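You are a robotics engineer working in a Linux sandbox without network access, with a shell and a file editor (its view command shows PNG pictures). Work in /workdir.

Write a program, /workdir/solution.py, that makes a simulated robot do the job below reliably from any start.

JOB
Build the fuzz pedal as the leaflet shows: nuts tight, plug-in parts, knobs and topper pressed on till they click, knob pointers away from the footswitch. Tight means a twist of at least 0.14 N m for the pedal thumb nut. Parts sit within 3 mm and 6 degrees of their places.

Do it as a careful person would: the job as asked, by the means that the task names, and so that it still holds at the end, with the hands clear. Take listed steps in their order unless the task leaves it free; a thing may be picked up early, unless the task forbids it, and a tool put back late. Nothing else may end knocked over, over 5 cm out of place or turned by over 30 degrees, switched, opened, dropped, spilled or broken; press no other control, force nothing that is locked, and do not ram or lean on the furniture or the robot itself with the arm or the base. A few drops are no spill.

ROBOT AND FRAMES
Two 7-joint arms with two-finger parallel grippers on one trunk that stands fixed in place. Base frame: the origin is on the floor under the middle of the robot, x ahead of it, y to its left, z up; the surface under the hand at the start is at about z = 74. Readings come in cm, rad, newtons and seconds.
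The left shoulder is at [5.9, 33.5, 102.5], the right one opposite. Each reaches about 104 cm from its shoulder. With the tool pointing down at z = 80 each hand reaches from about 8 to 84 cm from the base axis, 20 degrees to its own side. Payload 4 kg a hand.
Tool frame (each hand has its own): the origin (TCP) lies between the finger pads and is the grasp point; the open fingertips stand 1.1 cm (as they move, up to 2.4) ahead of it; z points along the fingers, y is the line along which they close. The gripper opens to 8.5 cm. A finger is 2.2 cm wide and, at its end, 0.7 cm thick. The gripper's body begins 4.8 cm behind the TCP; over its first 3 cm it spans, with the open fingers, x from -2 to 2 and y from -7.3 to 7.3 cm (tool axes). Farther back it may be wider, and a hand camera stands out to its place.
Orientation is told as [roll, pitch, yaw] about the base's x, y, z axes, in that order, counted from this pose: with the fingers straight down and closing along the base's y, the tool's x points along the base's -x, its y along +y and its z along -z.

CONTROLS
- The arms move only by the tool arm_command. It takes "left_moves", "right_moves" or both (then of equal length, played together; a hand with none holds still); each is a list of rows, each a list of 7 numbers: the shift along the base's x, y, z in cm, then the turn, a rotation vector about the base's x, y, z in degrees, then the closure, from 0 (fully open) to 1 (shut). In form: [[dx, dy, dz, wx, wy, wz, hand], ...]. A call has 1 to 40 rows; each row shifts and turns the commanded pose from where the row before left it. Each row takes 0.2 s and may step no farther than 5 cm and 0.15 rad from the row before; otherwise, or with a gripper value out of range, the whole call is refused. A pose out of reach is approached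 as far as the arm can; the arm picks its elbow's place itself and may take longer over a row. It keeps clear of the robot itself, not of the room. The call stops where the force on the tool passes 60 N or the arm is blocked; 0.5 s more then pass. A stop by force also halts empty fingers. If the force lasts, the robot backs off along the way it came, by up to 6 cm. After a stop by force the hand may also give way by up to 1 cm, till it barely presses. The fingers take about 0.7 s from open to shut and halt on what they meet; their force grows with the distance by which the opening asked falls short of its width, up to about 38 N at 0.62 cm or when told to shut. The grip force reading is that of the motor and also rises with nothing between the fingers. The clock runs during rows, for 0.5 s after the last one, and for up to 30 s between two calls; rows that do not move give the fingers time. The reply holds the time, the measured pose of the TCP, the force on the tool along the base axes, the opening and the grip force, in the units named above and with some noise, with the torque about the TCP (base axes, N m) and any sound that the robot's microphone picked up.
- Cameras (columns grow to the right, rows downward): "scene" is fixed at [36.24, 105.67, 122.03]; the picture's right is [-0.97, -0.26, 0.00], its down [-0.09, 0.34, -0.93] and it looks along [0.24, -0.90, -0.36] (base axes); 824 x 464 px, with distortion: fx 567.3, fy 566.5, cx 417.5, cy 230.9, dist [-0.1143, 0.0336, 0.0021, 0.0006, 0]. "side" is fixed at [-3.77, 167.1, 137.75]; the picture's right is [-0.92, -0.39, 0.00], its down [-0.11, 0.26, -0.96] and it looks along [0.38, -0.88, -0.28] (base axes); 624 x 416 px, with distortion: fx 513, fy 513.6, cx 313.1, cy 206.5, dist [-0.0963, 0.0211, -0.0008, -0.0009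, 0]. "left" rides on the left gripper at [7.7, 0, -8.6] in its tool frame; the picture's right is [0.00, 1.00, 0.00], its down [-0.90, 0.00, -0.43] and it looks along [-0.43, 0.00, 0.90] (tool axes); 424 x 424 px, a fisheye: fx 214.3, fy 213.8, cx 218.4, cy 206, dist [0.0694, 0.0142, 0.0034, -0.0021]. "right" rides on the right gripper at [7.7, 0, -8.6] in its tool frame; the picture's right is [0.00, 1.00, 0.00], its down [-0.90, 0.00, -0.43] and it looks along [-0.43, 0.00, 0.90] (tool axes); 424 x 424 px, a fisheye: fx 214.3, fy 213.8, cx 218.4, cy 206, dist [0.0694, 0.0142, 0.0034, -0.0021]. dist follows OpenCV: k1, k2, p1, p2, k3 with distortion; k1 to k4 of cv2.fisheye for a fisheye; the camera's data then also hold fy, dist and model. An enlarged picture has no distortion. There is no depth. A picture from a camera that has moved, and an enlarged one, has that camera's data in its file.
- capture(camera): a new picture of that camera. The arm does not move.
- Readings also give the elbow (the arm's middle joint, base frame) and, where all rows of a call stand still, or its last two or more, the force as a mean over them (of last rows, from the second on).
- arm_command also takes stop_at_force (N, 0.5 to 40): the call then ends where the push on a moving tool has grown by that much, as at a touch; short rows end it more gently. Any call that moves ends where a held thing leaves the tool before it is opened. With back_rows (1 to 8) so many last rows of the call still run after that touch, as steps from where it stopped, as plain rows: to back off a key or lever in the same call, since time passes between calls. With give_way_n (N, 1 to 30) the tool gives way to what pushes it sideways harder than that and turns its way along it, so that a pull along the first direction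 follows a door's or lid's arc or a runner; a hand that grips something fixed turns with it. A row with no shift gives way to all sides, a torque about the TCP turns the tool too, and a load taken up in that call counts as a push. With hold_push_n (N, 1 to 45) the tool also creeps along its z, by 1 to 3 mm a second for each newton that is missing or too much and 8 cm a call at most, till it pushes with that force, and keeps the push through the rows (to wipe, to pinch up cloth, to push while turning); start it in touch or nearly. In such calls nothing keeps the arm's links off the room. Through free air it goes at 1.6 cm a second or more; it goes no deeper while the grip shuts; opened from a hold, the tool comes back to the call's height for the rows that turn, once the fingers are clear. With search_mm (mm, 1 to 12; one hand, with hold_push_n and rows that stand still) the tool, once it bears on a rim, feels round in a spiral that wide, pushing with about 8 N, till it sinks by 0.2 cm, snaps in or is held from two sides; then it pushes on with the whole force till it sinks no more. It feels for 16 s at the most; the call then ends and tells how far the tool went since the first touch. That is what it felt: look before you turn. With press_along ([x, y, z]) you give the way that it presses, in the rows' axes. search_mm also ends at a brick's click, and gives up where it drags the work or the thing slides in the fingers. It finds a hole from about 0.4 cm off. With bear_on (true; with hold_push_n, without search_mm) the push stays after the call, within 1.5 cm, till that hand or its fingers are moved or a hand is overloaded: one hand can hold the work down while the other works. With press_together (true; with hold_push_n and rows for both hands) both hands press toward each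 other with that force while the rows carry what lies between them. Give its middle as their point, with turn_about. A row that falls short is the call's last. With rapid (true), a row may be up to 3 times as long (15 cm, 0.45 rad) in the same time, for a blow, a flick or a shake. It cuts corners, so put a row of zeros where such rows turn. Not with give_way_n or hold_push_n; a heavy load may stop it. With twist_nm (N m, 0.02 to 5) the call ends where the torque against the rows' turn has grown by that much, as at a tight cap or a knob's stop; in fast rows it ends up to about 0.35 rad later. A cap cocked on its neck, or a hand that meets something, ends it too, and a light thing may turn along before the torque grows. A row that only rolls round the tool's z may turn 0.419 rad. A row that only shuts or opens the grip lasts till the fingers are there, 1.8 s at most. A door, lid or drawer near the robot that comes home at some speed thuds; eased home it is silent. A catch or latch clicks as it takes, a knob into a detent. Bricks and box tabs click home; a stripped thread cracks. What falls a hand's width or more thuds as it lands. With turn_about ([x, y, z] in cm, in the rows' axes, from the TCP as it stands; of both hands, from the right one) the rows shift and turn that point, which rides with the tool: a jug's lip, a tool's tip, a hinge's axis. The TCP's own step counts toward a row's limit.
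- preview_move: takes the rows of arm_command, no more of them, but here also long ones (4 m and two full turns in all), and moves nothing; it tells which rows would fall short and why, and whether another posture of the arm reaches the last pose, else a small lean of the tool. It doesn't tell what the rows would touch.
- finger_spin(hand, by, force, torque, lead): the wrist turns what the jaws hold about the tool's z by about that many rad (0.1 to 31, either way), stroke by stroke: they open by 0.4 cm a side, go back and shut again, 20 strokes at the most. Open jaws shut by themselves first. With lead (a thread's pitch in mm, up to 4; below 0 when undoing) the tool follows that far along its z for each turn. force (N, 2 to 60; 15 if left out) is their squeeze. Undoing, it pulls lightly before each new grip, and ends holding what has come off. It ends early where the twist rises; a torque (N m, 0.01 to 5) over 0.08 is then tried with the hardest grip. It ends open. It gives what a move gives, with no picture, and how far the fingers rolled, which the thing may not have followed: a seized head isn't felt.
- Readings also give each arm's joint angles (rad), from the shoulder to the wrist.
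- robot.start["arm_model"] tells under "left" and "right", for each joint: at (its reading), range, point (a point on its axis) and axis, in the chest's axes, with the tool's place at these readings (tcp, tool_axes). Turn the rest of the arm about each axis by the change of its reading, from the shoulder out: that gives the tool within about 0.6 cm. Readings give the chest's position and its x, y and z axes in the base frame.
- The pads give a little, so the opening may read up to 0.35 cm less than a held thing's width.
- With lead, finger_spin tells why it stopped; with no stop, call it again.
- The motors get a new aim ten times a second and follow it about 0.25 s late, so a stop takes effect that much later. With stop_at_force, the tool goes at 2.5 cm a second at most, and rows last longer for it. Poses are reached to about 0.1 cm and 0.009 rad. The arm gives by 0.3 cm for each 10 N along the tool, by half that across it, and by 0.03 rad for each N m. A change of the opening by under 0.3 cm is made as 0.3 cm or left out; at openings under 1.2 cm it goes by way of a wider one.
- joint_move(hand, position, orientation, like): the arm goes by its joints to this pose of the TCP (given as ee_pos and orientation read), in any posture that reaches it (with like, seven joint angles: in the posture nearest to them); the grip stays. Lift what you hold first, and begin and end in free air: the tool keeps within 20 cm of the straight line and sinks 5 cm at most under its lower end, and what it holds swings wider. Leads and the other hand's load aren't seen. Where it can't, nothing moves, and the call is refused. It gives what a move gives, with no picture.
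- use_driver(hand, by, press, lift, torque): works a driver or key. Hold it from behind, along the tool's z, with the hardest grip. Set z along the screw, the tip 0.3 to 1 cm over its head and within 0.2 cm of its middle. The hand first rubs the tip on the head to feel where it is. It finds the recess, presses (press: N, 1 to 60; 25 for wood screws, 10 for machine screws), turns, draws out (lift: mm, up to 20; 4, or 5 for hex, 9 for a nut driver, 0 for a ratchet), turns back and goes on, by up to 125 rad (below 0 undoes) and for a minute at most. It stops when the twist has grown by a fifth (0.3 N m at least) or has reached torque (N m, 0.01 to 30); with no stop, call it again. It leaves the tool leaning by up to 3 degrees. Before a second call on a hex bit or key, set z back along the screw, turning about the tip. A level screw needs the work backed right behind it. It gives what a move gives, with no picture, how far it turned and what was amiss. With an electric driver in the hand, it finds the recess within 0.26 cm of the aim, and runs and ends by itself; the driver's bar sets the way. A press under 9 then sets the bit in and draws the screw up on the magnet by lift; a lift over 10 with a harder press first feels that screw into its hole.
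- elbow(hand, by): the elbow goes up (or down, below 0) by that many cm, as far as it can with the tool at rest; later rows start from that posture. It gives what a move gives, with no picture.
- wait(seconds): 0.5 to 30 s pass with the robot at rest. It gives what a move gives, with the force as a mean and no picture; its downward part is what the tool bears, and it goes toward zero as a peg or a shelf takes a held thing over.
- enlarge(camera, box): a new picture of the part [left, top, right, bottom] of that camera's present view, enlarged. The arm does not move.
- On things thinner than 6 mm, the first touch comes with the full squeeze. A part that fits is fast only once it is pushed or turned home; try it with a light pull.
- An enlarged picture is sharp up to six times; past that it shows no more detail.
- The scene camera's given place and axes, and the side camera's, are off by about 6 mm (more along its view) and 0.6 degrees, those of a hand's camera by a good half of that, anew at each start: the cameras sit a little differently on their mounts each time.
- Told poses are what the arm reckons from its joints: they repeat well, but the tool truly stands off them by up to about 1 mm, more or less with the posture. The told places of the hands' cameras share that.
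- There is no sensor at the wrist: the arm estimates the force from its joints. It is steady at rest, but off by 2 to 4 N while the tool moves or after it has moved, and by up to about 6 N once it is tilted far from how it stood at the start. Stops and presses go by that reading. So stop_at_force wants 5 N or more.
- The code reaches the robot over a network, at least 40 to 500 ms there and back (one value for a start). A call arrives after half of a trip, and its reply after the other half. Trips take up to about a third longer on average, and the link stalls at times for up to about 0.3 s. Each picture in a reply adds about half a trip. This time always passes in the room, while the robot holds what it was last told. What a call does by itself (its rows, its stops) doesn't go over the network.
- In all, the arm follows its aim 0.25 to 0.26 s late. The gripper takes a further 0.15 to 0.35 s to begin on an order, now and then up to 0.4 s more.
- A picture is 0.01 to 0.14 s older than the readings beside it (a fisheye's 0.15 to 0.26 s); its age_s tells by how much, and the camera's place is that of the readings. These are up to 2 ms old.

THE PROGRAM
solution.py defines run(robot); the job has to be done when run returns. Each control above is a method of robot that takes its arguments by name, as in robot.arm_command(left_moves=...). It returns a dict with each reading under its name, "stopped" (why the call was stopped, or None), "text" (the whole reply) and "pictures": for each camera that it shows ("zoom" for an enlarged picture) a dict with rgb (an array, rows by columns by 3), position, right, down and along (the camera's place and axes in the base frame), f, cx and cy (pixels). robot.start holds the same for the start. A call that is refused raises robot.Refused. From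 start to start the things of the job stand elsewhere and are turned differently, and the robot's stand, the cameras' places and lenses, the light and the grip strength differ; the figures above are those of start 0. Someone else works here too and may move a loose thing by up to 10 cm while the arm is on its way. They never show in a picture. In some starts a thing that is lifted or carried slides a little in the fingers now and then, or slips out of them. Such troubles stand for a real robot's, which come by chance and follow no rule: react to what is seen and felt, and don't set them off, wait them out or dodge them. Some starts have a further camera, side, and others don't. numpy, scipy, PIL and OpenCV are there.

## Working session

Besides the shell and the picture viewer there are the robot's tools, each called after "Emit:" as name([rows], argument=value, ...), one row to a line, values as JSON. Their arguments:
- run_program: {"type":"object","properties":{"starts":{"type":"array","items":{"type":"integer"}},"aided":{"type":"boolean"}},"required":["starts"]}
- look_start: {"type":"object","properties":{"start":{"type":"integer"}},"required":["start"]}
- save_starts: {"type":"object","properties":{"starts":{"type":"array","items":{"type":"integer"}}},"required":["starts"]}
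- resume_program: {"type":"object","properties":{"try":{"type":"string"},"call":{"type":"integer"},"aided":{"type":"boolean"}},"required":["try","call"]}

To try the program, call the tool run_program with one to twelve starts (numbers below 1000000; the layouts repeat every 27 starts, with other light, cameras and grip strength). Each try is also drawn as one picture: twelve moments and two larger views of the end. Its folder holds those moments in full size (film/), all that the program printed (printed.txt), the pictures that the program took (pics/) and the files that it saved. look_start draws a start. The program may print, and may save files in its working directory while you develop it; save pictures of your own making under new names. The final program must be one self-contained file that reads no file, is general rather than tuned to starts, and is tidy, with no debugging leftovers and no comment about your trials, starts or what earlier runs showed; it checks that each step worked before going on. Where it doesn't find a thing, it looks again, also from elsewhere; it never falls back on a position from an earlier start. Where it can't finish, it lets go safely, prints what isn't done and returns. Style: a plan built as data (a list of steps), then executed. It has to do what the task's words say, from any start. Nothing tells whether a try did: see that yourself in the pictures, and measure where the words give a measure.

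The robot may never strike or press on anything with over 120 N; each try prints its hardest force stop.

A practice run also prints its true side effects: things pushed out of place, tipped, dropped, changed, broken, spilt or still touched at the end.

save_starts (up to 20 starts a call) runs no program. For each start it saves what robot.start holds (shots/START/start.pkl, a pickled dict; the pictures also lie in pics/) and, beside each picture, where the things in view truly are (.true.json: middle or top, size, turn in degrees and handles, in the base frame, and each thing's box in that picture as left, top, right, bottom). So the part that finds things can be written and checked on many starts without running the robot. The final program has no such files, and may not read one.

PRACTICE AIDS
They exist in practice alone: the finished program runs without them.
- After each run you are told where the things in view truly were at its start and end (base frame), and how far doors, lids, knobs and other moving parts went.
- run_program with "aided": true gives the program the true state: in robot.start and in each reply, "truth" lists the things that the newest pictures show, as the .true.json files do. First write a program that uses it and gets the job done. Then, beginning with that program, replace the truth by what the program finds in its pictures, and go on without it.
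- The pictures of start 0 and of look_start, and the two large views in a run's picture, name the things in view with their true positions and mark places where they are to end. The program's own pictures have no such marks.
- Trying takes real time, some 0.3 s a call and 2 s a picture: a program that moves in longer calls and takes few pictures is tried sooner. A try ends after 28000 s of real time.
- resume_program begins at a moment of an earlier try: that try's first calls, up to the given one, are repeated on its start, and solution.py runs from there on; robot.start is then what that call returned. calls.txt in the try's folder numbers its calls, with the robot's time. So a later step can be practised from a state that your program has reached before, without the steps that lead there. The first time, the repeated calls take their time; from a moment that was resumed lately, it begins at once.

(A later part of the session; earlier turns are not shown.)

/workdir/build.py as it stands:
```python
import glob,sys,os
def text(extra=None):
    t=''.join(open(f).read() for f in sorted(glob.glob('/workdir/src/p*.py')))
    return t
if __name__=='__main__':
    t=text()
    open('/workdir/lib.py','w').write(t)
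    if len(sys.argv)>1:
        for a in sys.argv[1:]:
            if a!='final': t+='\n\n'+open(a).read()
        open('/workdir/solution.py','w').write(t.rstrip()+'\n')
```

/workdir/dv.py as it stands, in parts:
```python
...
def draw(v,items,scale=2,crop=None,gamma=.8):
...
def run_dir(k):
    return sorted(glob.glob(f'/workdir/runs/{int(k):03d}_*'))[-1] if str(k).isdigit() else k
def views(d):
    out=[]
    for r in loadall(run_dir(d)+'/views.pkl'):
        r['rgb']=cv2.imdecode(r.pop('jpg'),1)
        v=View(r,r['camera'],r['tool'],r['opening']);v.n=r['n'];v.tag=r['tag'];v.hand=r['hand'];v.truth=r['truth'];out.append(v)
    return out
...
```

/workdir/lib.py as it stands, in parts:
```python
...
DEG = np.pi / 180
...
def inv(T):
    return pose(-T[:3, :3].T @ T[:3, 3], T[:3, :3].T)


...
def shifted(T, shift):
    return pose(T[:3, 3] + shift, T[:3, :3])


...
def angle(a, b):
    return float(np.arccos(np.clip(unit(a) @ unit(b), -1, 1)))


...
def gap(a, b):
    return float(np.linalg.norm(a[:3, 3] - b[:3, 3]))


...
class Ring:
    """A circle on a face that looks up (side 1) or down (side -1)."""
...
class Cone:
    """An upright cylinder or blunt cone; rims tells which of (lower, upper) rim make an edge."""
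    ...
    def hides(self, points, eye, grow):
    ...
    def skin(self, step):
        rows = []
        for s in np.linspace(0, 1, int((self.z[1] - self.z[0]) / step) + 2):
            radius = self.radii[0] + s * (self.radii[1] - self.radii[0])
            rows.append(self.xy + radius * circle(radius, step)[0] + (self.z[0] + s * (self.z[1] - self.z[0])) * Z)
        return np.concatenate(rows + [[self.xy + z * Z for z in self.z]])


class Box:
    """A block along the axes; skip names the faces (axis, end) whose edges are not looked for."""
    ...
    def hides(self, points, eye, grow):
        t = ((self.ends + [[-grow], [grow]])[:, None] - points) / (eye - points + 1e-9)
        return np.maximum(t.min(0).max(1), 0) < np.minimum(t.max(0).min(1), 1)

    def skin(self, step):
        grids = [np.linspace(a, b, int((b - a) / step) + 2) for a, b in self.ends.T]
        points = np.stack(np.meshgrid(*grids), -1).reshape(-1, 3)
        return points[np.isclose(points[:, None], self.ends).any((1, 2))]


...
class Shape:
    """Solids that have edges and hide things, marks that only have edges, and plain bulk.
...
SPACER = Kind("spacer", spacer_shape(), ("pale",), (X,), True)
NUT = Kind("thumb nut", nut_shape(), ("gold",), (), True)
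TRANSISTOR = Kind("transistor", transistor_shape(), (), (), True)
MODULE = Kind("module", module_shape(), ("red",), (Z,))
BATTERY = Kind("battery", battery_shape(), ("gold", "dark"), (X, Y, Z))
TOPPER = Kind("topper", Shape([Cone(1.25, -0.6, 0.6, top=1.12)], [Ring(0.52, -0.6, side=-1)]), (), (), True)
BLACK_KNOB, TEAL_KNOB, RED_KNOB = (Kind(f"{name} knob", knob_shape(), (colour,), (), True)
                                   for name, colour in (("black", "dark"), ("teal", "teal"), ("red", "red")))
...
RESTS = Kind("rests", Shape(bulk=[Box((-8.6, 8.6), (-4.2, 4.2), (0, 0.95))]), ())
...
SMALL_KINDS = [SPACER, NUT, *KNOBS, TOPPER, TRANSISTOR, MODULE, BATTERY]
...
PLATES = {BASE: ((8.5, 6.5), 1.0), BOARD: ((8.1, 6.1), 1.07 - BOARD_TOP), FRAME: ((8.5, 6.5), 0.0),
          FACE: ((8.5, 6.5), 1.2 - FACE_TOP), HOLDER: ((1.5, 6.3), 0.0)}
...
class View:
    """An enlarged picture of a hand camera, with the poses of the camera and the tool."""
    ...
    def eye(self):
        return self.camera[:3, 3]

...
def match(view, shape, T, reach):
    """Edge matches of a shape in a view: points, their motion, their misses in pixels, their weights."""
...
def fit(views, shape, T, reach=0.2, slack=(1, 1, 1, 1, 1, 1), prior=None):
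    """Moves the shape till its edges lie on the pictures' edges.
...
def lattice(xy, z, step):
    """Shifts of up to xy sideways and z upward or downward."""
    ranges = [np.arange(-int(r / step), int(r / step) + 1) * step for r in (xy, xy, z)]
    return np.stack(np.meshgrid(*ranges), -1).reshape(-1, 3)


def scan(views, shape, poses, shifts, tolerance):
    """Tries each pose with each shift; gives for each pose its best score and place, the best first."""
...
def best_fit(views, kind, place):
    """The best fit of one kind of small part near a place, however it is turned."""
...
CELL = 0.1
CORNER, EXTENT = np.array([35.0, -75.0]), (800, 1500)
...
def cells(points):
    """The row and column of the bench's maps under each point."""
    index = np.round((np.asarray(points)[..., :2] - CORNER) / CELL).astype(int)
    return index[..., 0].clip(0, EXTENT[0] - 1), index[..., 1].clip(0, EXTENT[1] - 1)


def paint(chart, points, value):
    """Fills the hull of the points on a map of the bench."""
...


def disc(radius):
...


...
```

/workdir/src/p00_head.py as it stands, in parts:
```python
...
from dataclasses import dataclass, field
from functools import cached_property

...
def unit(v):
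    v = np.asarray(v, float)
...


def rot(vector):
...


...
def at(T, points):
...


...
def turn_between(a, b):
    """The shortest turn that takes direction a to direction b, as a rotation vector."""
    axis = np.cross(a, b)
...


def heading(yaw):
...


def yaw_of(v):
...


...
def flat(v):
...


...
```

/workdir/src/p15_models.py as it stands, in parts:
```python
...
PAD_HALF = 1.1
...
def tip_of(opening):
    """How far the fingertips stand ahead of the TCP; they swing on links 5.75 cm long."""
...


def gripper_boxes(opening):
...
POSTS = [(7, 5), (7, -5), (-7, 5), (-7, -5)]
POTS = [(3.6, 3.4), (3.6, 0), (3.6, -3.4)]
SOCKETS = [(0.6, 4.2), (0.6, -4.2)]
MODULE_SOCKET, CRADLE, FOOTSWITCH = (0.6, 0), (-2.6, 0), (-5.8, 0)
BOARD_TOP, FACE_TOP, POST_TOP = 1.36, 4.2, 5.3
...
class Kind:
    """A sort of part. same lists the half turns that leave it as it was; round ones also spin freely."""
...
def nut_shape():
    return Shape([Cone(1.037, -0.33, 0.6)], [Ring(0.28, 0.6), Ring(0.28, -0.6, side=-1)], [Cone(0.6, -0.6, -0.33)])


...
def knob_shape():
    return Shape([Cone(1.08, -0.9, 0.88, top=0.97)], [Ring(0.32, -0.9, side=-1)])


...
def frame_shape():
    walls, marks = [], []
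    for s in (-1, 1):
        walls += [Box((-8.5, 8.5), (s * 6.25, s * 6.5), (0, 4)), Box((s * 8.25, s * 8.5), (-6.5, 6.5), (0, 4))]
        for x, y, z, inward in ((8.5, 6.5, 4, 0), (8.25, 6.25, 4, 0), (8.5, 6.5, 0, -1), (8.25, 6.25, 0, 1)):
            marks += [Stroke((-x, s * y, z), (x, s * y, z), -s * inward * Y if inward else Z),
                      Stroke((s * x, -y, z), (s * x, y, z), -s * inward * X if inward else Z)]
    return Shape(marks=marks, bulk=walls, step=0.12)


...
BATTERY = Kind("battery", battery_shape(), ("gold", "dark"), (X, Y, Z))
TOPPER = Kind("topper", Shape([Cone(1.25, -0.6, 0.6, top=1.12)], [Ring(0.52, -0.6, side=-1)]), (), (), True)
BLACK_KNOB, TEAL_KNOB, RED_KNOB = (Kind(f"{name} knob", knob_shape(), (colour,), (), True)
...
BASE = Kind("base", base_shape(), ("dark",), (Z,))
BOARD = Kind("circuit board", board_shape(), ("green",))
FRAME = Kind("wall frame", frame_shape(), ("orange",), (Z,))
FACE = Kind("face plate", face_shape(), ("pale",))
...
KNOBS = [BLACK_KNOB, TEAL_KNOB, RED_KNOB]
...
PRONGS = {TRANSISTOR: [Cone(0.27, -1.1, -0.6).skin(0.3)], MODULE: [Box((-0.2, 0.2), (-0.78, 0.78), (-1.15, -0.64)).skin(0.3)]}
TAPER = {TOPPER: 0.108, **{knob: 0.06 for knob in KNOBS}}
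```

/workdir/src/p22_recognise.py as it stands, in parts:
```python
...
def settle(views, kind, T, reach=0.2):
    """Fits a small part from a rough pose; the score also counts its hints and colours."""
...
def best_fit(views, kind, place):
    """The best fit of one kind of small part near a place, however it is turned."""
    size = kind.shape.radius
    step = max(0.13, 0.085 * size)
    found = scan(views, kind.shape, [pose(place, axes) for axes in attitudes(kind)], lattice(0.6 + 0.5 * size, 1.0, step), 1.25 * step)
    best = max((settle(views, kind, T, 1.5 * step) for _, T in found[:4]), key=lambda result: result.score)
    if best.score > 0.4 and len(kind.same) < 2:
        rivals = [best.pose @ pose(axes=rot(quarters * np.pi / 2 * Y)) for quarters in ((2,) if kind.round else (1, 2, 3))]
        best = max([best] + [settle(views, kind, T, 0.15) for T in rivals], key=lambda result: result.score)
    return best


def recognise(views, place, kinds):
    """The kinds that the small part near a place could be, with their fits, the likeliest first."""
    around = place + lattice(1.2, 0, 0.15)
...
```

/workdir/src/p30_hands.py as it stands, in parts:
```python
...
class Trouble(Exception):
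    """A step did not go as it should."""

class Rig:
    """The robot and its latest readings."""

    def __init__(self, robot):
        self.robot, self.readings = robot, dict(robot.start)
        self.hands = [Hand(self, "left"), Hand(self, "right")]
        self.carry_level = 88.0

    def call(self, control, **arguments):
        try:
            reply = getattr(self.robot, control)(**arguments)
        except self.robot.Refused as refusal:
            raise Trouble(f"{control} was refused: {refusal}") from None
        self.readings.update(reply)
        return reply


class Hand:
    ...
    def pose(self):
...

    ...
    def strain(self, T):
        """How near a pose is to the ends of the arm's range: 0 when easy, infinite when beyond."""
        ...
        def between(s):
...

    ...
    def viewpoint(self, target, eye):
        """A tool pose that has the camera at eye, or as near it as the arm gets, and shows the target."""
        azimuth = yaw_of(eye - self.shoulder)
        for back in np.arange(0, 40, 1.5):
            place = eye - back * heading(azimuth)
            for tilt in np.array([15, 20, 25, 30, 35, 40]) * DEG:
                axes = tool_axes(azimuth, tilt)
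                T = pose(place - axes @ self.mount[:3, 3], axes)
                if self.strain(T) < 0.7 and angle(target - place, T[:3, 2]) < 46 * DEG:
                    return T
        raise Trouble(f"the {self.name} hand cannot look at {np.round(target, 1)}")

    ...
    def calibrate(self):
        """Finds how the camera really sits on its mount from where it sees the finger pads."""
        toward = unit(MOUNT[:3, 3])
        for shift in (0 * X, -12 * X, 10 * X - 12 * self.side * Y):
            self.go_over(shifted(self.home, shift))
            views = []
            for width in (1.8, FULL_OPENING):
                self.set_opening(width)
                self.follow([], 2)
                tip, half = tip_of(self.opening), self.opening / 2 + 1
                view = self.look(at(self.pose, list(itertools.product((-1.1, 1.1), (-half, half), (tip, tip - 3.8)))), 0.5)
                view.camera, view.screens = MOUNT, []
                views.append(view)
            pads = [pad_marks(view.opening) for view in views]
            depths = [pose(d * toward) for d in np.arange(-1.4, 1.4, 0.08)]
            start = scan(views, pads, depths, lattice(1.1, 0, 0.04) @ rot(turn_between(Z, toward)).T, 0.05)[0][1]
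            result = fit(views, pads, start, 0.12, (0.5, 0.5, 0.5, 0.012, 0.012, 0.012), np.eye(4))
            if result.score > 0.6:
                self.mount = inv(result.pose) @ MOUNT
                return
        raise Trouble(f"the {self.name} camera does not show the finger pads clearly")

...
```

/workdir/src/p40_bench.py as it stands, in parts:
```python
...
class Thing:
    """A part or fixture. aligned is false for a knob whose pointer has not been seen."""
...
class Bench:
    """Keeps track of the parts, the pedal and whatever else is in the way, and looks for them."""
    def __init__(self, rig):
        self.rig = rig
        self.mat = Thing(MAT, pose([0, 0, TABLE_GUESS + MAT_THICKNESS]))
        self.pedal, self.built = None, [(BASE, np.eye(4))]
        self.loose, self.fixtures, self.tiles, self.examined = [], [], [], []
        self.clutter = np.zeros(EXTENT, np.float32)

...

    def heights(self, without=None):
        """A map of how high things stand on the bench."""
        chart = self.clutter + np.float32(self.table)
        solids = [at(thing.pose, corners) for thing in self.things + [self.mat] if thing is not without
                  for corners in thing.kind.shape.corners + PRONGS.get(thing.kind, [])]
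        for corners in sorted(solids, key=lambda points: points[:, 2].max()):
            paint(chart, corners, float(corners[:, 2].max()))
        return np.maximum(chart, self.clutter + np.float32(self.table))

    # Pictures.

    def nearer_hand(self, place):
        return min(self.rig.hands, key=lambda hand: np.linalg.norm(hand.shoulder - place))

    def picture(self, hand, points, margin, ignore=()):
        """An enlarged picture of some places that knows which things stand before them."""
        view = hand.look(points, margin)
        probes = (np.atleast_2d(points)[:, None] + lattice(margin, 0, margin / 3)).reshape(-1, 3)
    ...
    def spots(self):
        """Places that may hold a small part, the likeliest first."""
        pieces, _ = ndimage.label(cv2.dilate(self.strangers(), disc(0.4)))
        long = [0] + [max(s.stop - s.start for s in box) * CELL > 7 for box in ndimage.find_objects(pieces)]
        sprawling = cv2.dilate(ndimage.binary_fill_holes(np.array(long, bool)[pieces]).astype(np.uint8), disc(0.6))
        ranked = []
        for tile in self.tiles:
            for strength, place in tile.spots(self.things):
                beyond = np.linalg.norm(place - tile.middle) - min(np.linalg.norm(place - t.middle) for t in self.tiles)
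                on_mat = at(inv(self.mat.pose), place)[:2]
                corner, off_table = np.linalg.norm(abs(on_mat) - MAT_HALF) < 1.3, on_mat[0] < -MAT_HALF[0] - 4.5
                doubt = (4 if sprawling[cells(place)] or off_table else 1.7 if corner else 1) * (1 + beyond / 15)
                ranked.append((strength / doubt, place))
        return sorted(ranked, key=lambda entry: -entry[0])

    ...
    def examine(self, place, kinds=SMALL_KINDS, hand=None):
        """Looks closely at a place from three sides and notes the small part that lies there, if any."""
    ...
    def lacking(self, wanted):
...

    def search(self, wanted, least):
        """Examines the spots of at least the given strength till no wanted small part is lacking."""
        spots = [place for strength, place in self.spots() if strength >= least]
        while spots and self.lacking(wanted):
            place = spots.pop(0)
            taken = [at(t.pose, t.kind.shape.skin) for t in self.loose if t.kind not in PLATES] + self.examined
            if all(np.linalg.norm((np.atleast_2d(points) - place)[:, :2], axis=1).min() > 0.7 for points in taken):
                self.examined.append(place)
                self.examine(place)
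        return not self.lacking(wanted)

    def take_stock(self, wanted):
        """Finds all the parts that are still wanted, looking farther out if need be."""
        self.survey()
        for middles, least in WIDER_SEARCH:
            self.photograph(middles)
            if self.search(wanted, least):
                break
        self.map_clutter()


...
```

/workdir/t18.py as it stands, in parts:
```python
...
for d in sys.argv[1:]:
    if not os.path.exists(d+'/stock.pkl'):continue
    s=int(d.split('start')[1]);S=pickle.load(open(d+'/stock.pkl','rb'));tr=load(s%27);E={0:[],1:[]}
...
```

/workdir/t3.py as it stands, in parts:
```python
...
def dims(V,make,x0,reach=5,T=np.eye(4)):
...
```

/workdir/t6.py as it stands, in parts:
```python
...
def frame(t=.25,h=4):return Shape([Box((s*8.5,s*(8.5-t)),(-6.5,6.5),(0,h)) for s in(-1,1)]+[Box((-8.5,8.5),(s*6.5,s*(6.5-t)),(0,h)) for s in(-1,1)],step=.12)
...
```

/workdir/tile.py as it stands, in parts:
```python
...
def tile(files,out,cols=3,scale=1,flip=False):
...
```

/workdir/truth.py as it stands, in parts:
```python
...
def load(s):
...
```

```bash
cd /workdir && python3 - <<'EOF'
s=open('src/p30_hands.py').read()
s=s.replace('''            result = fit(views, pads, start, 0.12, (0.5, 0.5, 0.5, 0.012, 0.012, 0.012), np.eye(4))
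            if result.score > 0.6:''','''            fits = [fit(views, pads, shifted(start, d * Z), 0.12, (0.5, 0.5, 0.5, 0.012, 0.012, 0.012), np.eye(4))
                    for d in np.arange(-0.6, 0.61, 0.15)]
            result = max(fits, key=lambda each: each.score)
            if result.score > 0.7:''')
open('src/p30_hands.py','w').write(s)
EOF
python3 build.py
cat >> dv.py <<'EOF'
def iviews(d):
    with open(run_dir(d)+'/views.pkl','rb') as h:
        while True:
            try:yield pickle.load(h)
            except EOFError:return
def mk(r):
    r=dict(r);r['rgb']=cv2.imdecode(r.pop('jpg'),1)
    v=View(r,r['camera'],r['tool'],r['opening']);v.n=r['n'];v.tag=r['tag'];v.hand=r['hand'];v.truth=r['truth'];return v
def pick(d,n,count=1):
    out=[]
    for r in iviews(d):
        if r['n']>=n:out.append(mk(r))
        if len(out)==count:break
    return out
KIND={k.name:k for k in SMALL_KINDS+list(PLATES)+[RESTS]}
EOF
python3 - <<'EOF'
from dv import *
import re
ims=[]
def show(s,xy,kind):
    d=f'runs/017_start{s}'
    for l in open(d+'/dev.txt'):
        m=re.match(r'(\d+) rec \[\s*(\S+)\s+(\S+)\s*\]',l);p=np.array([float(m[2]),float(m[3]),75.3])
        if np.linalg.norm(p[:2]-xy)<1.2:
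            V=pick(d,int(m[1]),3);r=best_fit(V,kind,p);print(s,xy,r.score,angle(r.pose[:3,2],Z)/DEG)
            ims.extend(draw(v,[(kind.shape,r.pose)],1.5,crop=280) for v in V);return
show(6,(58.7,-17.3),TRANSISTOR);show(2,(59,11.7),TRANSISTOR);show(3,(50.2,5.4),NUT);show(6,(51,-18.7),NUT);show(7,(51.9,-.8),NUT);show(1,(88,-35),TOPPER);show(2,(88,-24),BLACK_KNOB);show(0,(76,-33),TOPPER)
tile(ims,'pics/a.png',6)
EOF
```

```text
6 (58.7, -17.3) 0.5176812470714236 97.70812339268379
2 (59, 11.7) 0.6589443371323769 88.71021815174299
3 (50.2, 5.4) 0.8054309937855981 179.4120583512274
6 (51, -18.7) 0.6615219643440279 91.1931663151515
7 (51.9, -0.8) 0.6745324918515284 89.9208461800458
1 (88, -35) 0.8299358873965574 178.79049632526534
2 (88, -24) 0.8125525721876623 88.93752829729816
0 (76, -33) 0.6259683280422329 3.3029305494929697
```

View /workdir/pics/a.png

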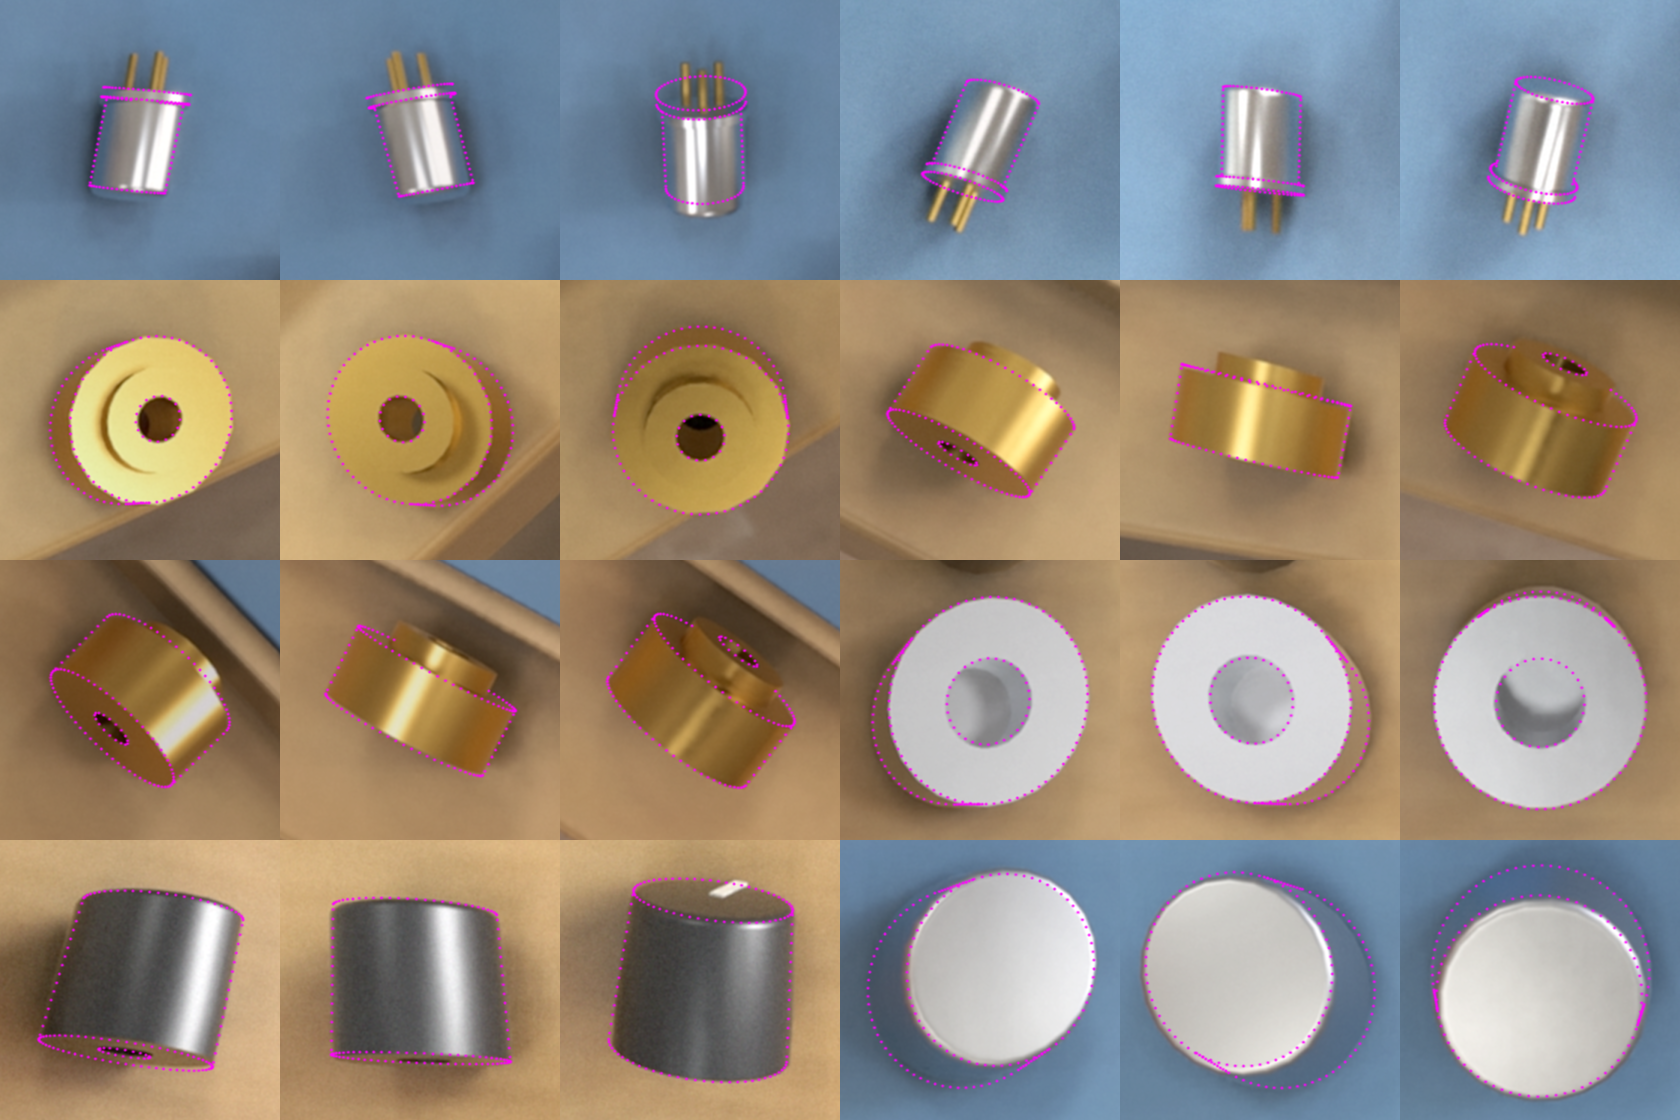

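```bash
cd /workdir && cat > t20.py <<'EOF'
from dv import *
from t3 import dims
G={}
for s in (0,2,3,5,7,8,1):
  d=f'runs/017_start{s}';S=pickle.load(open(d+'/stock.pkl','rb'));R={r['n']:r for r in iviews(d)};ns=sorted(R)
  for n,p,f in S['fits']:
    if not f or f[0][2]<.6:continue
    name,T,_=f[0];k=KIND[name]
    if k in(SPACER,MODULE,BATTERY) or k is NUT and T[2,2]>.9:continue
    T=[U for m,U,_ in S['loose'] if m==name and gap(U,T)<1][0]
    for i in ns[ns.index(n):][:3]:
        v=mk(R[i]);U=fit([v],k.shape,T,.1,(.3,.3,.01,.001,.001,.001)).pose;v.camera=inv(U)@v.camera;v.screens=[];G.setdefault(name.split()[-1],[]).append(v)
print(dims(G['nut'],lambda R,zb,zt,r,zc:Shape([Cone(R,zb,zt),Cone(r,zc,zb,rims=(1,0))]),[1.037,-.33,.6,.65,-.6]))
print(dims(G['knob'],lambda R,r,zb,zt,h:Shape([Cone(R,zb,zt,top=r)],[Ring(h,zb,side=-1)]),[1.08,.97,-.9,.88,.32],3))
print(dims(G['topper'],lambda R,r,zt,h:Shape([Cone(R,-.6,zt,top=r)],[Ring(h,-.6,side=-1)]),[1.25,1.15,.6,.52],3))
print(dims(G['transistor'],lambda r,R,a,b,c:Shape([Cone(r,b,c,rims=(0,1)),Cone(R,a,b,sides=False)],step=.06),[.45,.51,-.6,-.49,.575],3))
EOF
python3 t20.py
```

```text
(array([ 1.034, -0.301,  0.598,  0.643, -0.597]), 0.75)
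(array([ 1.08 ,  0.97 , -0.899,  0.879,  0.33 ]), 0.73)
(array([1.251, 1.119, 0.598, 0.54 ]), 0.66)
(array([ 0.451,  0.509, -0.597, -0.495,  0.57 ]), 0.61)
```

```bash
cd /workdir && python3 - <<'EOF'
s=open('src/p15_models.py').read()
s=s.replace('''    return Shape([Cone(1.037, -0.33, 0.6)], [Ring(0.28, 0.6), Ring(0.28, -0.6, side=-1)], [Cone(0.6, -0.6, -0.33)])''',
'''    return Shape([Cone(1.035, -0.3, 0.6), Cone(0.645, -0.6, -0.3, rims=(True, False))],
                 [Ring(0.28, 0.6), Ring(0.28, -0.6, side=-1)])''')
s=s.replace("Ring(0.52, -0.6, side=-1)","Ring(0.54, -0.6, side=-1)").replace("Ring(0.32, -0.9, side=-1)","Ring(0.33, -0.9, side=-1)")
s=s.replace('''        walls += [Box((-8.5, 8.5), (s * 6.25, s * 6.5), (0, 4)), Box((s * 8.25, s * 8.5), (-6.5, 6.5), (0, 4))]
''','''        walls += [Box((-8.5, 8.5), (s * 6.25, s * 6.5), (0, 4)), Box((s * 8.25, s * 8.5), (-6.5, 6.5), (0, 4)),
                  Box((-1.8, 1.8), (s * 6.5, s * 6.75), (1.3, 2.7))]
''')
open('src/p15_models.py','w').write(s)

s=open('src/p22_recognise.py').read()
s=s.replace('''        best = max([best] + [settle(views, kind, T, 0.15) for T in rivals], key=lambda result: result.score)
''','''        best = max([best] + [settle(views, kind, T, 0.15) for T in rivals], key=lambda result: result.score)
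    if 0.4 < best.score < 0.72:
        nearby = [best.pose @ pose(axes=rot(turn)) for turn in lattice(11, 0 if kind.round else 11, 5) * DEG]
        found = scan(views, kind.shape, nearby, lattice(0.3, 0.5, 0.06), 0.07)
        best = max([best] + [settle(views, kind, T, 0.08) for _, T in found[:3]], key=lambda result: result.score)
''')
open('src/p22_recognise.py','w').write(s)

s=open('src/p40_bench.py').read()
s=s.replace("ranked.append((strength / doubt, place))","ranked.append((strength / doubt, place, tile.view.eye))")
a=s.index('        spots = [place for strength, place in self.spots()');b=s.index('    def take_stock')
s=s[:a]+'''        misses = 0
        for strength, place, eye in self.spots():
            if strength < least or misses == 8 or not self.lacking(wanted):
                break
            explained = any(t.kind.shape.hides(at(inv(t.pose), [place]), at(inv(t.pose), eye), 0.4)[0] for t in self.loose)
            if not explained and all(np.linalg.norm(place - other) > 1.5 for other in self.examined):
                try:
                    found = self.examine(place)
                except OutOfReach:
                    found = None
                if not found or np.linalg.norm(flat(found.place - place)) > 0.5:
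                    self.examined.append(place)
                misses += not found
        return not self.lacking(wanted)

'''+s[b:]
a=s.index('    def heights(self');b=s.index('    # Pictures.')
s=s[:a]+'''    def heights(self, things):
        """A map of how high the given things, the mat and the clutter stand on the bench."""
        chart = np.full(EXTENT, self.table, np.float32)
        solids = [at(thing.pose, corners) for thing in things + [self.mat]
                  for corners in thing.kind.shape.corners + PRONGS.get(thing.kind, [])]
        for corners in sorted(solids, key=lambda points: points[:, 2].max()):
            paint(chart, corners, float(corners[:, 2].max()))
        return np.maximum(chart, self.clutter + np.float32(self.table))

'''+s[b:]
s=s.replace('''        self.pedal, self.built = None, [(BASE, np.eye(4))]
''','''        self.pedal, self.built = None, [(BASE, np.eye(4))]
''')
open('src/p40_bench.py','w').write(s)

s=open('src/p30_hands.py').read()
s=s.replace('''class Rig:''','''class OutOfReach(Trouble):
    """An arm cannot get where it would have to be."""


class Rig:''').replace('raise Trouble(f"the {self.name} hand cannot look','raise OutOfReach(f"the {self.name} hand cannot look')
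open('src/p30_hands.py','w').write(s)
EOF
cat > src/p50_grasps.py <<'EOF'


# ---------------------------------------------------------------------------- how to hold a part

AZIMUTHS = np.arange(24) * 15 * DEG
TILTS = np.arange(-55, 56, 5) * DEG
STEEPEST = 58 * DEG
CLEARANCE = 0.08
HOVER = 4.0

# Where the middle of a grip may lie on the pad: across it, and inward from its tip.
ON_PAD = np.array(list(itertools.product(np.arange(-6, 7) * 0.15, np.arange(-4, 8) * 0.15)))

# For round parts: the width, and the stretch of the axis along which the pads touch.
BARRELS = {SPACER: (1.4, -0.6, 0.6), NUT: (2.07, -0.3, 0.6), TRANSISTOR: (0.95, -0.5, 0.57), TOPPER: (2.45, -0.6, 0.6),
           **{knob: (2.12, -0.9, 0.88) for knob in KNOBS}}


@dataclass(eq=False)
class Grip:
    """A way to pinch a part, in its own axes: the patch is where the pads may touch, around the middle."""
    middle: np.ndarray
    jaw: np.ndarray
    width: float
    patch: np.ndarray
    size: float
    cost: float = 0.0


def flat_grip(middle, jaw, width, first, second, cost=0.0):
    """A grip on two flat faces that reach as far as the vectors first and second."""
    steps = np.linspace(-0.9, 0.9, 9)
    patch = np.array([a * first + b * second for a in steps for b in steps])
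    size = 2.4 * np.sqrt(np.linalg.norm(first) * np.linalg.norm(second))
    return Grip(np.array(middle, float), jaw, width, patch, size, cost)


def grips(kind, T):
    """The ways to pinch a part that lies in the pose T."""
    if kind.round:
        width, low, high = BARRELS[kind]
        line, upward = np.linspace(low - high, high - low, 21)[:, None] / 2 * Z, T[2, :3]
        if abs(upward[2]) > 0.995:
            jaws = [unit(flat(heading(azimuth) @ T[:3, :3])) for azimuth in AZIMUTHS[:12]]
        else:
            jaws = [rot(roll * DEG * Z) @ unit(np.cross(Z, upward)) for roll in (0, -15, 15, -30, 30)]
        found = [Grip((low + high) / 2 * Z, jaw, width, line, high - low) for jaw in jaws]
        ends = np.concatenate([kind.shape.skin] + PRONGS.get(kind, []))[:, 2]
        return found + [flat_grip((ends.max() + ends.min()) / 2 * Z, Z, np.ptp(ends), 0.3 * width * X, 0.3 * width * Y, 1.0)]
    if kind is MODULE:
        return [flat_grip(0 * Z, Y, 2.2, 0.6 * X, 0.65 * Z), flat_grip(0 * Z, X, 1.2, 1.1 * Y, 0.65 * Z),
                flat_grip(-0.25 * Z, Z, 1.8, 0.8 * Y, 0.2 * X, 1.0)]
    if kind is BATTERY:
        return [flat_grip(0 * Z, Y, 4.8, 1.3 * X, 0.85 * Z), flat_grip(0 * Z, X, 2.6, 1.3 * Y, 0.85 * Z),
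                flat_grip(0 * Z, Z, 1.7, 1.3 * Y, 1.3 * X)]
    if kind is BOARD:
        return [flat_grip((*FOOTSWITCH, BOARD_TOP + 0.9), Y, 1.8, 0.9 * X, 0.9 * Z)]
    if kind is FRAME:
        return [flat_grip((x, y, 3.2), Y, 0.25, 1.0 * X, 0.8 * Z, abs(x) / 8) for x in (-4, -3, 0, 3, 4) for y in (-6.375, 6.375)]
    return [flat_grip((0.5, 0, FACE_TOP + 2.05), rot(roll * DEG * Y) @ X, 0.7, 0.9 * Y, rot(roll * DEG * Y) @ (0.8 * Z), abs(roll) / 40)
            for roll in (0, -10, 10, -20, 20, -30, 30)]


def pad_places(width):
    return np.stack([ON_PAD[:, 0], 0 * ON_PAD[:, 0], tip_of(width) - ON_PAD[:, 1]], 1)


def looseness(grip, held_axes):
    """For each place on the pad, a cost for how little of the grip's patch the pad covers."""
    patch = grip.patch @ held_axes.T
    inside = np.minimum(PAD_HALF - abs(patch[:, 0] + ON_PAD[:, :1]), ON_PAD[:, 1:] - patch[:, 2])
    share = np.clip(inside / 0.12, 0, 1).mean(1)
    covered = grip.size * (share if np.ptp(grip.patch[:, :2]) == 0 else np.sqrt(share))
    cost = 8 * np.maximum(0, 1 - covered / min(grip.size, 2.0)) ** 2 + 0.2 * abs(ON_PAD[:, 0]) + grip.cost
    return np.where(covered > 0.35, cost, np.inf)


@cache
def gripper_points(width, opening):
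    """Points on the fingers as they shut from opening to width, and points on the rest of the gripper."""
    boxes, reach = gripper_boxes(opening), tip_of(width) - tip_of(opening)
    tips = [boxes[k].skin(0.3) + reach * Z for k in (7, 8, 12, 13)]
    rest = [box.skin(1.1 if box.ends[0, 2] > -14 else 2.5) for k, box in enumerate(boxes) if k not in (7, 8, 12, 13)]
    return np.concatenate(tips), np.concatenate(rest)


@dataclass
class Move:
    """A part's way from one pose to another in one grasp; held is its pose in the tool's frame."""
    cost: float
    hand: Hand
    grip: Grip
    held: np.ndarray
    opening: float
    target: np.ndarray


class Planner:
    """Chooses the hand, the grasp and, if one grasp will not do, a place to set the part down in between."""

    def __init__(self, bench, thing, obstacles=None):
        self.bench, self.thing, self.kind = bench, thing, thing.kind
        if obstacles is None:
            obstacles = [t for t in bench.things if t is not thing] + (self.bulk_of(thing) if self.kind in PLATES else [])
        self.chart = bench.heights(obstacles)
        self.charts = [cv2.dilate(self.chart, disc(margin)).ravel() for margin in (0.1, 0.3, 0.8)]
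        self.sites = {}

    @staticmethod
    def bulk_of(thing):
        """A big part as an obstacle to the fingers that take it; they may reach under the face plate's handle."""
        solids = [s for s in thing.kind.shape.solid if thing.kind is not FACE or not isinstance(s, Box) or s.ends[0, 2] < FACE_TOP]
        return [Thing(Kind("bulk", Shape(bulk=solids), ()), thing.pose)]

    def room(self, points, axes, origins, chart):
        """For each origin of the tool, how far the lowest of the points stays over a chart."""
        points = points @ axes.T
        points = points[points[:, 2] < self.bench.table + 14 - origins[:, 2].min()]
        if not len(points):
            return np.full(len(origins), 9.0)
        index = (np.round(points[:, :2] / CELL).astype(np.int32) @ [EXTENT[1], 1])[:, None] + np.ravel_multi_index(cells(origins), EXTENT)
        return (points[:, 2:].astype(np.float32) - chart.take(index, mode="clip")).min(0) + origins[:, 2]

    def site(self, middle, axes, width, opening):
        """For each hand and place on the pad, the cost of having the tool there with the given axes."""
        key = (np.round(middle, 1).tobytes(), np.round(axes * 50).astype(int).tobytes(), width, opening)
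        if key not in self.sites:
            self.sites[key] = None
            tool = pose(middle - axes @ [0, 0, tip_of(width)], axes)
            strains = np.array([max(hand.strain(shifted(tool, z * Z)) for z in (0, HOVER)) for hand in self.bench.rig.hands])
            if strains.min() < np.inf:
                origins = middle - pad_places(width) @ axes.T
                tips, rest = gripper_points(width, opening)
                tight, wide = (self.room(tips, axes, origins, chart) for chart in self.charts[:2])
                body = np.repeat(self.room(rest, axes, origins[1::3], self.charts[2]), 3)
                cost = 1.5 * (wide < CLEARANCE) + 4 * np.maximum(0, 0.2 - tight) + np.maximum(0, 1.2 - body)
                cost = np.where((tight > CLEARANCE) & (body > 0.3), cost + (angle(axes[:, 2], -Z) / STEEPEST) ** 2, np.inf)
                if cost.min() < np.inf:
                    self.sites[key] = 1.5 * strains[:, None] + cost
        return self.sites[key]

    def picks(self, T):
        """The grasps of the part in the pose T: grip, the part's axes in the tool, opening, costs."""
        found = []
        for grip in grips(self.kind, T):
            for sign, tilt in itertools.product((1, -1), TILTS):
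                jaw = sign * T[:3, :3] @ grip.jaw
                ahead = unit(jaw[2] * jaw - Z)
                axes = np.stack([np.cross(jaw, ahead), jaw, ahead], 1) @ rot(-tilt * Y)
                if abs(jaw[2]) > 0.55 or -axes[2, 2] < np.cos(STEEPEST):
                    continue
                for spare, worry in ((1.0, 0.0), (0.6, 1.0)):
                    opening = max(grip.width + spare, 1.25)
                    costs = self.site(at(T, grip.middle), axes, grip.width, opening)
                    if costs is not None:
                        costs = costs + looseness(grip, axes.T @ T[:3, :3]) + worry + 3 * abs(jaw[2]) * (self.kind is not FACE)
                        if costs.min() < np.inf:
                            found.append((grip, axes.T @ T[:3, :3], opening, costs))
        return sorted(found, key=lambda pick: pick[3].min())

    def transfer(self, picks, targets, leaning=None):
        """The cheapest move that takes one of the picks to one of the target poses, or None.

        leaning gives the cost of the tool's axes at the target.
        """
        best, turns = None, np.array([T[:3, :3] for T in targets])
        for grip, held_axes, opening, pick_costs in picks:
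            if best and pick_costs.min() >= best.cost:
                break
            tools = turns @ held_axes.T
            for k in np.flatnonzero((-tools[:, 2, 2] > np.cos(STEEPEST)) & (abs(tools[:, 2, 1]) < 0.55)):
                extra = leaning(tools[k]) if leaning else 0.0
                if extra + pick_costs.min() >= (best.cost if best else np.inf):
                    continue
                costs = self.site(at(targets[k], grip.middle), tools[k], grip.width, max(grip.width + 0.6, 1.25))
                if costs is not None:
                    costs = costs + pick_costs + extra
                    hand, place = np.unravel_index(costs.argmin(), costs.shape)
                    if costs.min() < (best.cost if best else np.inf):
                        held = pose(pad_places(grip.width)[place] - held_axes @ grip.middle, held_axes)
                        best = Move(float(costs.min()), self.bench.rig.hands[hand], grip, held, opening, targets[k])
        return best

    def free_spots(self, keep_out=None):
        """For each hand, the handiest place on the mat with room around it."""
        blocked = abs(self.chart - self.bench.mat.place[2]) > 0.1
        room = cv2.distanceTransform((~blocked).astype(np.uint8), cv2.DIST_L2, 3) * CELL
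        if keep_out is not None:
            room[keep_out] = 0
        places = np.argwhere(room[::5, ::5] > self.kind.shape.radius + 1.2) * 5
        points = np.column_stack([places * CELL + CORNER, np.full(len(places), self.bench.mat.place[2])])
        spots = []
        for hand in self.bench.rig.hands if len(places) else []:
            distance = np.linalg.norm(flat(hand.shoulder) - points * [1, 1, 0], axis=1)
            worth = np.minimum(room[tuple(places.T)], 5.5) - 0.2 * abs(distance - 54) - 0.01 * np.linalg.norm(points - self.thing.place, axis=1)
            spots.append(points[worth.argmax()])
        return spots

    def resting(self, spot, upward):
        """The poses, one for each azimuth, of the part on a spot with the given direction of its own upward."""
        axes = rot(turn_between(upward, Z))
        height = 0.15 - (self.kind.shape.skin @ axes.T)[:, 2].min()
        return [pose(spot + height * Z, rot(azimuth * Z) @ axes) for azimuth in AZIMUTHS]

    def sides(self, picks):
        """The directions in the part that may point up when it is set down."""
        if not self.kind.round:
            return [X, -X] if self.kind is MODULE else [Z, -Z]
        across = [unit(np.cross(grip.jaw, Z)) * s for grip, *_ in picks[:1] for s in (1, -1) if abs(grip.jaw[2]) < 0.5]
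        across += [unit(flat(self.thing.pose[2, :3]))] * bool(abs(self.thing.pose[2, 2]) < 0.95)
        lying = [unit(side - TAPER.get(self.kind, 0) * Z) for side in across]
        return lying if self.kind is TRANSISTOR else [Z] + [-Z] * bool(self.kind.same) + lying

    def route(self, seats, leaning, keep_out=None):
        """The next move toward one of the seats, and whether it ends there."""
        picks = self.picks(self.thing.pose)
        direct = self.transfer(picks, seats, leaning) if self.thing.aligned and keep_out is None else None
        if direct and direct.cost < 6 or self.kind in PLATES:
            return direct, True
        best, best_cost = direct, direct.cost if direct else np.inf
        for spot in self.free_spots(keep_out):
            for upward in self.sides(picks):
                for T in self.resting(spot, upward):
                    move = self.transfer(picks, [T])
                    if move and 2 + 0.6 * move.cost < best_cost:
                        cost = 2 + 0.6 * move.cost + self.onward(T, spot, seats, leaning)
                        if cost < best_cost:
                            best, best_cost = move, cost
        return best, best is direct

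    def onward(self, T, spot, seats, leaning):
        """Roughly what it costs to get the part from a pose between moves to its seat."""
        T = shifted(T, -0.15 * Z)
        upright = self.kind.round and abs(T[2, 2]) > 0.99
        if upright and self.kind not in KNOBS or upright and not self.thing.aligned:
            return 1.0
        picks = self.picks(T)
        move = self.transfer(picks, seats, leaning) if self.kind not in KNOBS or upright else None
        if move or upright:
            return move.cost if move else 20.0
        move = self.transfer(picks[:6], self.resting(spot, Z)) if self.kind not in PRONGS else None
        return 4 + 0.6 * move.cost if move else 30.0


def seat_poses(kind, T):
    """The poses in which a part counts as being in the pose T."""
    alike = [T] + [T @ pose(axes=rot(np.pi * axis)) for axis in kind.same]
    if kind.round and kind not in KNOBS:
        alike = [pose(A[:3, 3], rot(azimuth * Z) @ np.diag([1, 1, 1] if A[2, 2] > 0 else [1, -1, -1])) for A in alike for azimuth in AZIMUTHS]
    return alike


def in_good_view(axes):
    """The cost of the tool's axes at a seat: the camera should look down on it."""
    return 2 * max(0.0, 0.25 - axes[2, 0]) + 10 * max(0.0, -0.2 - axes[2, 0])


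def straight_down(axes):
    return 0.0 if -axes[2, 2] > 0.9995 else np.inf
EOF
sed -i 's/^from functools import cached_property/from functools import cache, cached_property/' src/p00_head.py
python3 build.py
cat > off.py <<'EOF'
from dv import *
import time,sys
from types import SimpleNamespace as NS
def load_bench(d):
    s=int(d.split('start')[1]);S=pickle.load(open(d+'/stock.pkl','rb'))
    rig=Rig(NS(start=pickle.load(open(f'/workdir/shots/{s%27}/start.pkl','rb'))));B=Bench(rig)
    B.mat.pose=S['mat'];B.pedal=S['pedal'];B.clutter=S['clutter'].astype(np.float32)
    B.loose=[Thing(KIND[n],T,a) for n,T,a in S['loose']];B.fixtures=[Thing(KIND[n],T) for n,T in S['fixtures']]
    return B
def tilt_of(R):return round(np.arcsin(R[2,0])/DEG)
def az_of(R):return round(yaw_of(np.cross(R[:,1],Z)*-1)/DEG)
def desc(m,T):
    a=(T@inv(m.held))[:3,:3];b=(m.target@inv(m.held))[:3,:3];g=at(m.held,m.grip.middle)
    return f'{m.hand.name[0]} c{m.cost:.1f} {az_of(a)}/{tilt_of(a)}>{az_of(b)}/{tilt_of(b)} ({g[0]:.2f},{tip_of(m.grip.width)-g[2]:.2f})'
STEPS=[(SPACER,(*p,.6),1.0) for p in POSTS]+[(BOARD,(0,0,0),0),(MODULE,(.6,0,2.61),0)]+[(TRANSISTOR,(*p,2.56),0) for p in SOCKETS]+[(BATTERY,(-2.6,0,2.21),0),(FRAME,(0,0,0),0),(FACE,(0,0,0),0),None]+[(NUT,(*p,4.8),0) for p in POSTS]+[(TOPPER,(-5.8,0,5.6),0)]+[(k,(*p,5.4),0) for k,p in zip(KNOBS,POTS)]
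if __name__=='__main__':
  for d in sys.argv[1:]:
    B=load_bench(d);print('==',d)
    for st in STEPS:
        if st is None:B.pedal=shifted(B.pedal,[62-B.pedal[0,3],0,0]);continue
        k,p,lift=st;th=[t for t in B.loose if t.kind is k][0];t0=time.time();out=f'{k.name[:10]} t{angle(th.pose[:3,2],Z)/DEG:.0f}:'
        for it in range(4):
            m,done=Planner(B,th).route(seat_poses(k,shifted(B.pedal@pose(p),lift*Z)),straight_down if k is NUT else in_good_view)
            if m is None:out+=' NONE';break
            out+=' '+desc(m,th.pose)
            if done:break
            out+=f' stage({m.target[0,3]:.0f},{m.target[1,3]:.0f}) t{angle(m.target[:3,2],Z)/DEG:.0f};'
            th.pose=shifted(m.target,-.15*Z);th.aligned=True
        B.loose.remove(th);B.built.append((k,pose(p)))
        print(out,'%.0fs'%(time.time()-t0))
EOF
timeout 550 python3 off.py runs/017_start0 runs/017_start1
```

```text
== runs/017_start0
spacer t0: l c1.1 90/20>-35/20 (-0.90,0.45) 2s
spacer t0: r c1.1 75/20>4/20 (-0.90,0.45) 2s
spacer t90: r c2.3 180/-45>-45/45 (0.60,0.30) 1s
spacer t180: l c0.9 30/15>-88/15 (-0.90,0.45) 2s
circuit bo t0: l c0.6 0/10>0/10 (0.00,0.15) 0s
module t90: r c4.6 -71/-45>0/45 (0.15,-0.30) 0s
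transistor t90: NONE 1s
transistor t90: r c0.0 -3/0>-105/0 (0.00,0.15) stage(64,-34) t90; r c4.5 -105/-50>75/40 (0.60,0.00) 23s
battery t0: r c1.0 -59/5>0/5 (-0.15,0.00) 0s
wall frame t0: r c0.5 0/15>0/15 (0.00,0.60) 0s
face plate t1: l c0.5 -90/15>-90/15 (0.00,0.90) 1s
thumb nut t0: l c1.3 -105/0>84/0 (0.00,0.45) 2s
thumb nut t0: NONE 2s
thumb nut t0: r c0.4 0/0>0/0 (0.00,0.45) 1s
thumb nut t0: NONE 2s
topper t0: r c0.9 15/15>15/15 (-0.90,0.45) 1s
black knob t0: r c0.8 30/20>3/20 (-0.75,0.60) 1s
teal knob t93: r c8.8 22/43>78/-49 (-0.30,-0.30) stage(60,-32) t0; r c0.7 -30/15>-45/15 (-0.60,0.60) 35s
red knob t0: r c0.7 45/5>128/5 (0.00,0.60) 1s
== runs/017_start1
spacer t180: r c1.4 45/30>0/30 (-0.90,0.30) 2s
spacer t0: l c1.1 -15/40>-45/40 (-0.60,0.45) 2s
spacer t0: r c0.9 -15/15>-66/15 (-0.90,0.45) 2s
spacer t0: r c0.9 0/15>66/15 (-0.90,0.45) 2s
circuit bo t0: r c0.6 0/10>0/10 (0.00,0.15) 0s
module t75: r c6.4 56/-40>0/28 (0.75,-0.45) 9s
transistor t90: l c0.0 -71/0>75/0 (0.00,0.15) stage(59,22) t90; l c4.5 75/-50>-75/40 (0.60,0.00) 21s
transistor t90: r c0.1 -107/0>44/0 (-0.30,0.15) stage(60,-38) t90; r c4.5 -136/-50>74/40 (0.60,0.00) 22s
battery t0: r c1.3 -14/15>0/15 (-0.30,-0.15) 0s
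wall frame t0: r c0.5 0/5>0/5 (0.00,0.30) 0s
face plate t0: l c0.9 -90/14>-90/14 (0.00,0.90) 1s
thumb nut t0: r c0.2 90/0>15/0 (0.00,0.45) 1s
thumb nut t0: NONE 1s
thumb nut t0: l c0.1 -15/0>-15/0 (0.00,0.45) 1s
thumb nut t0: r c0.1 60/0>-94/0 (0.00,0.45) 1s
topper t180: r c2.4 0/55>49/-29 (-0.75,0.30) stage(60,-38) t96; r c1.7 -131/-50>-11/46 (0.15,0.45) 18s
black knob t0: r c1.0 -15/30>45/30 (-0.75,0.60) 1s
teal knob t0: r c3.0 90/-5>26/-5 (0.60,0.45) 1s
red knob t0: r c0.6 -45/15>-35/15 (-0.75,0.60) 1s
```

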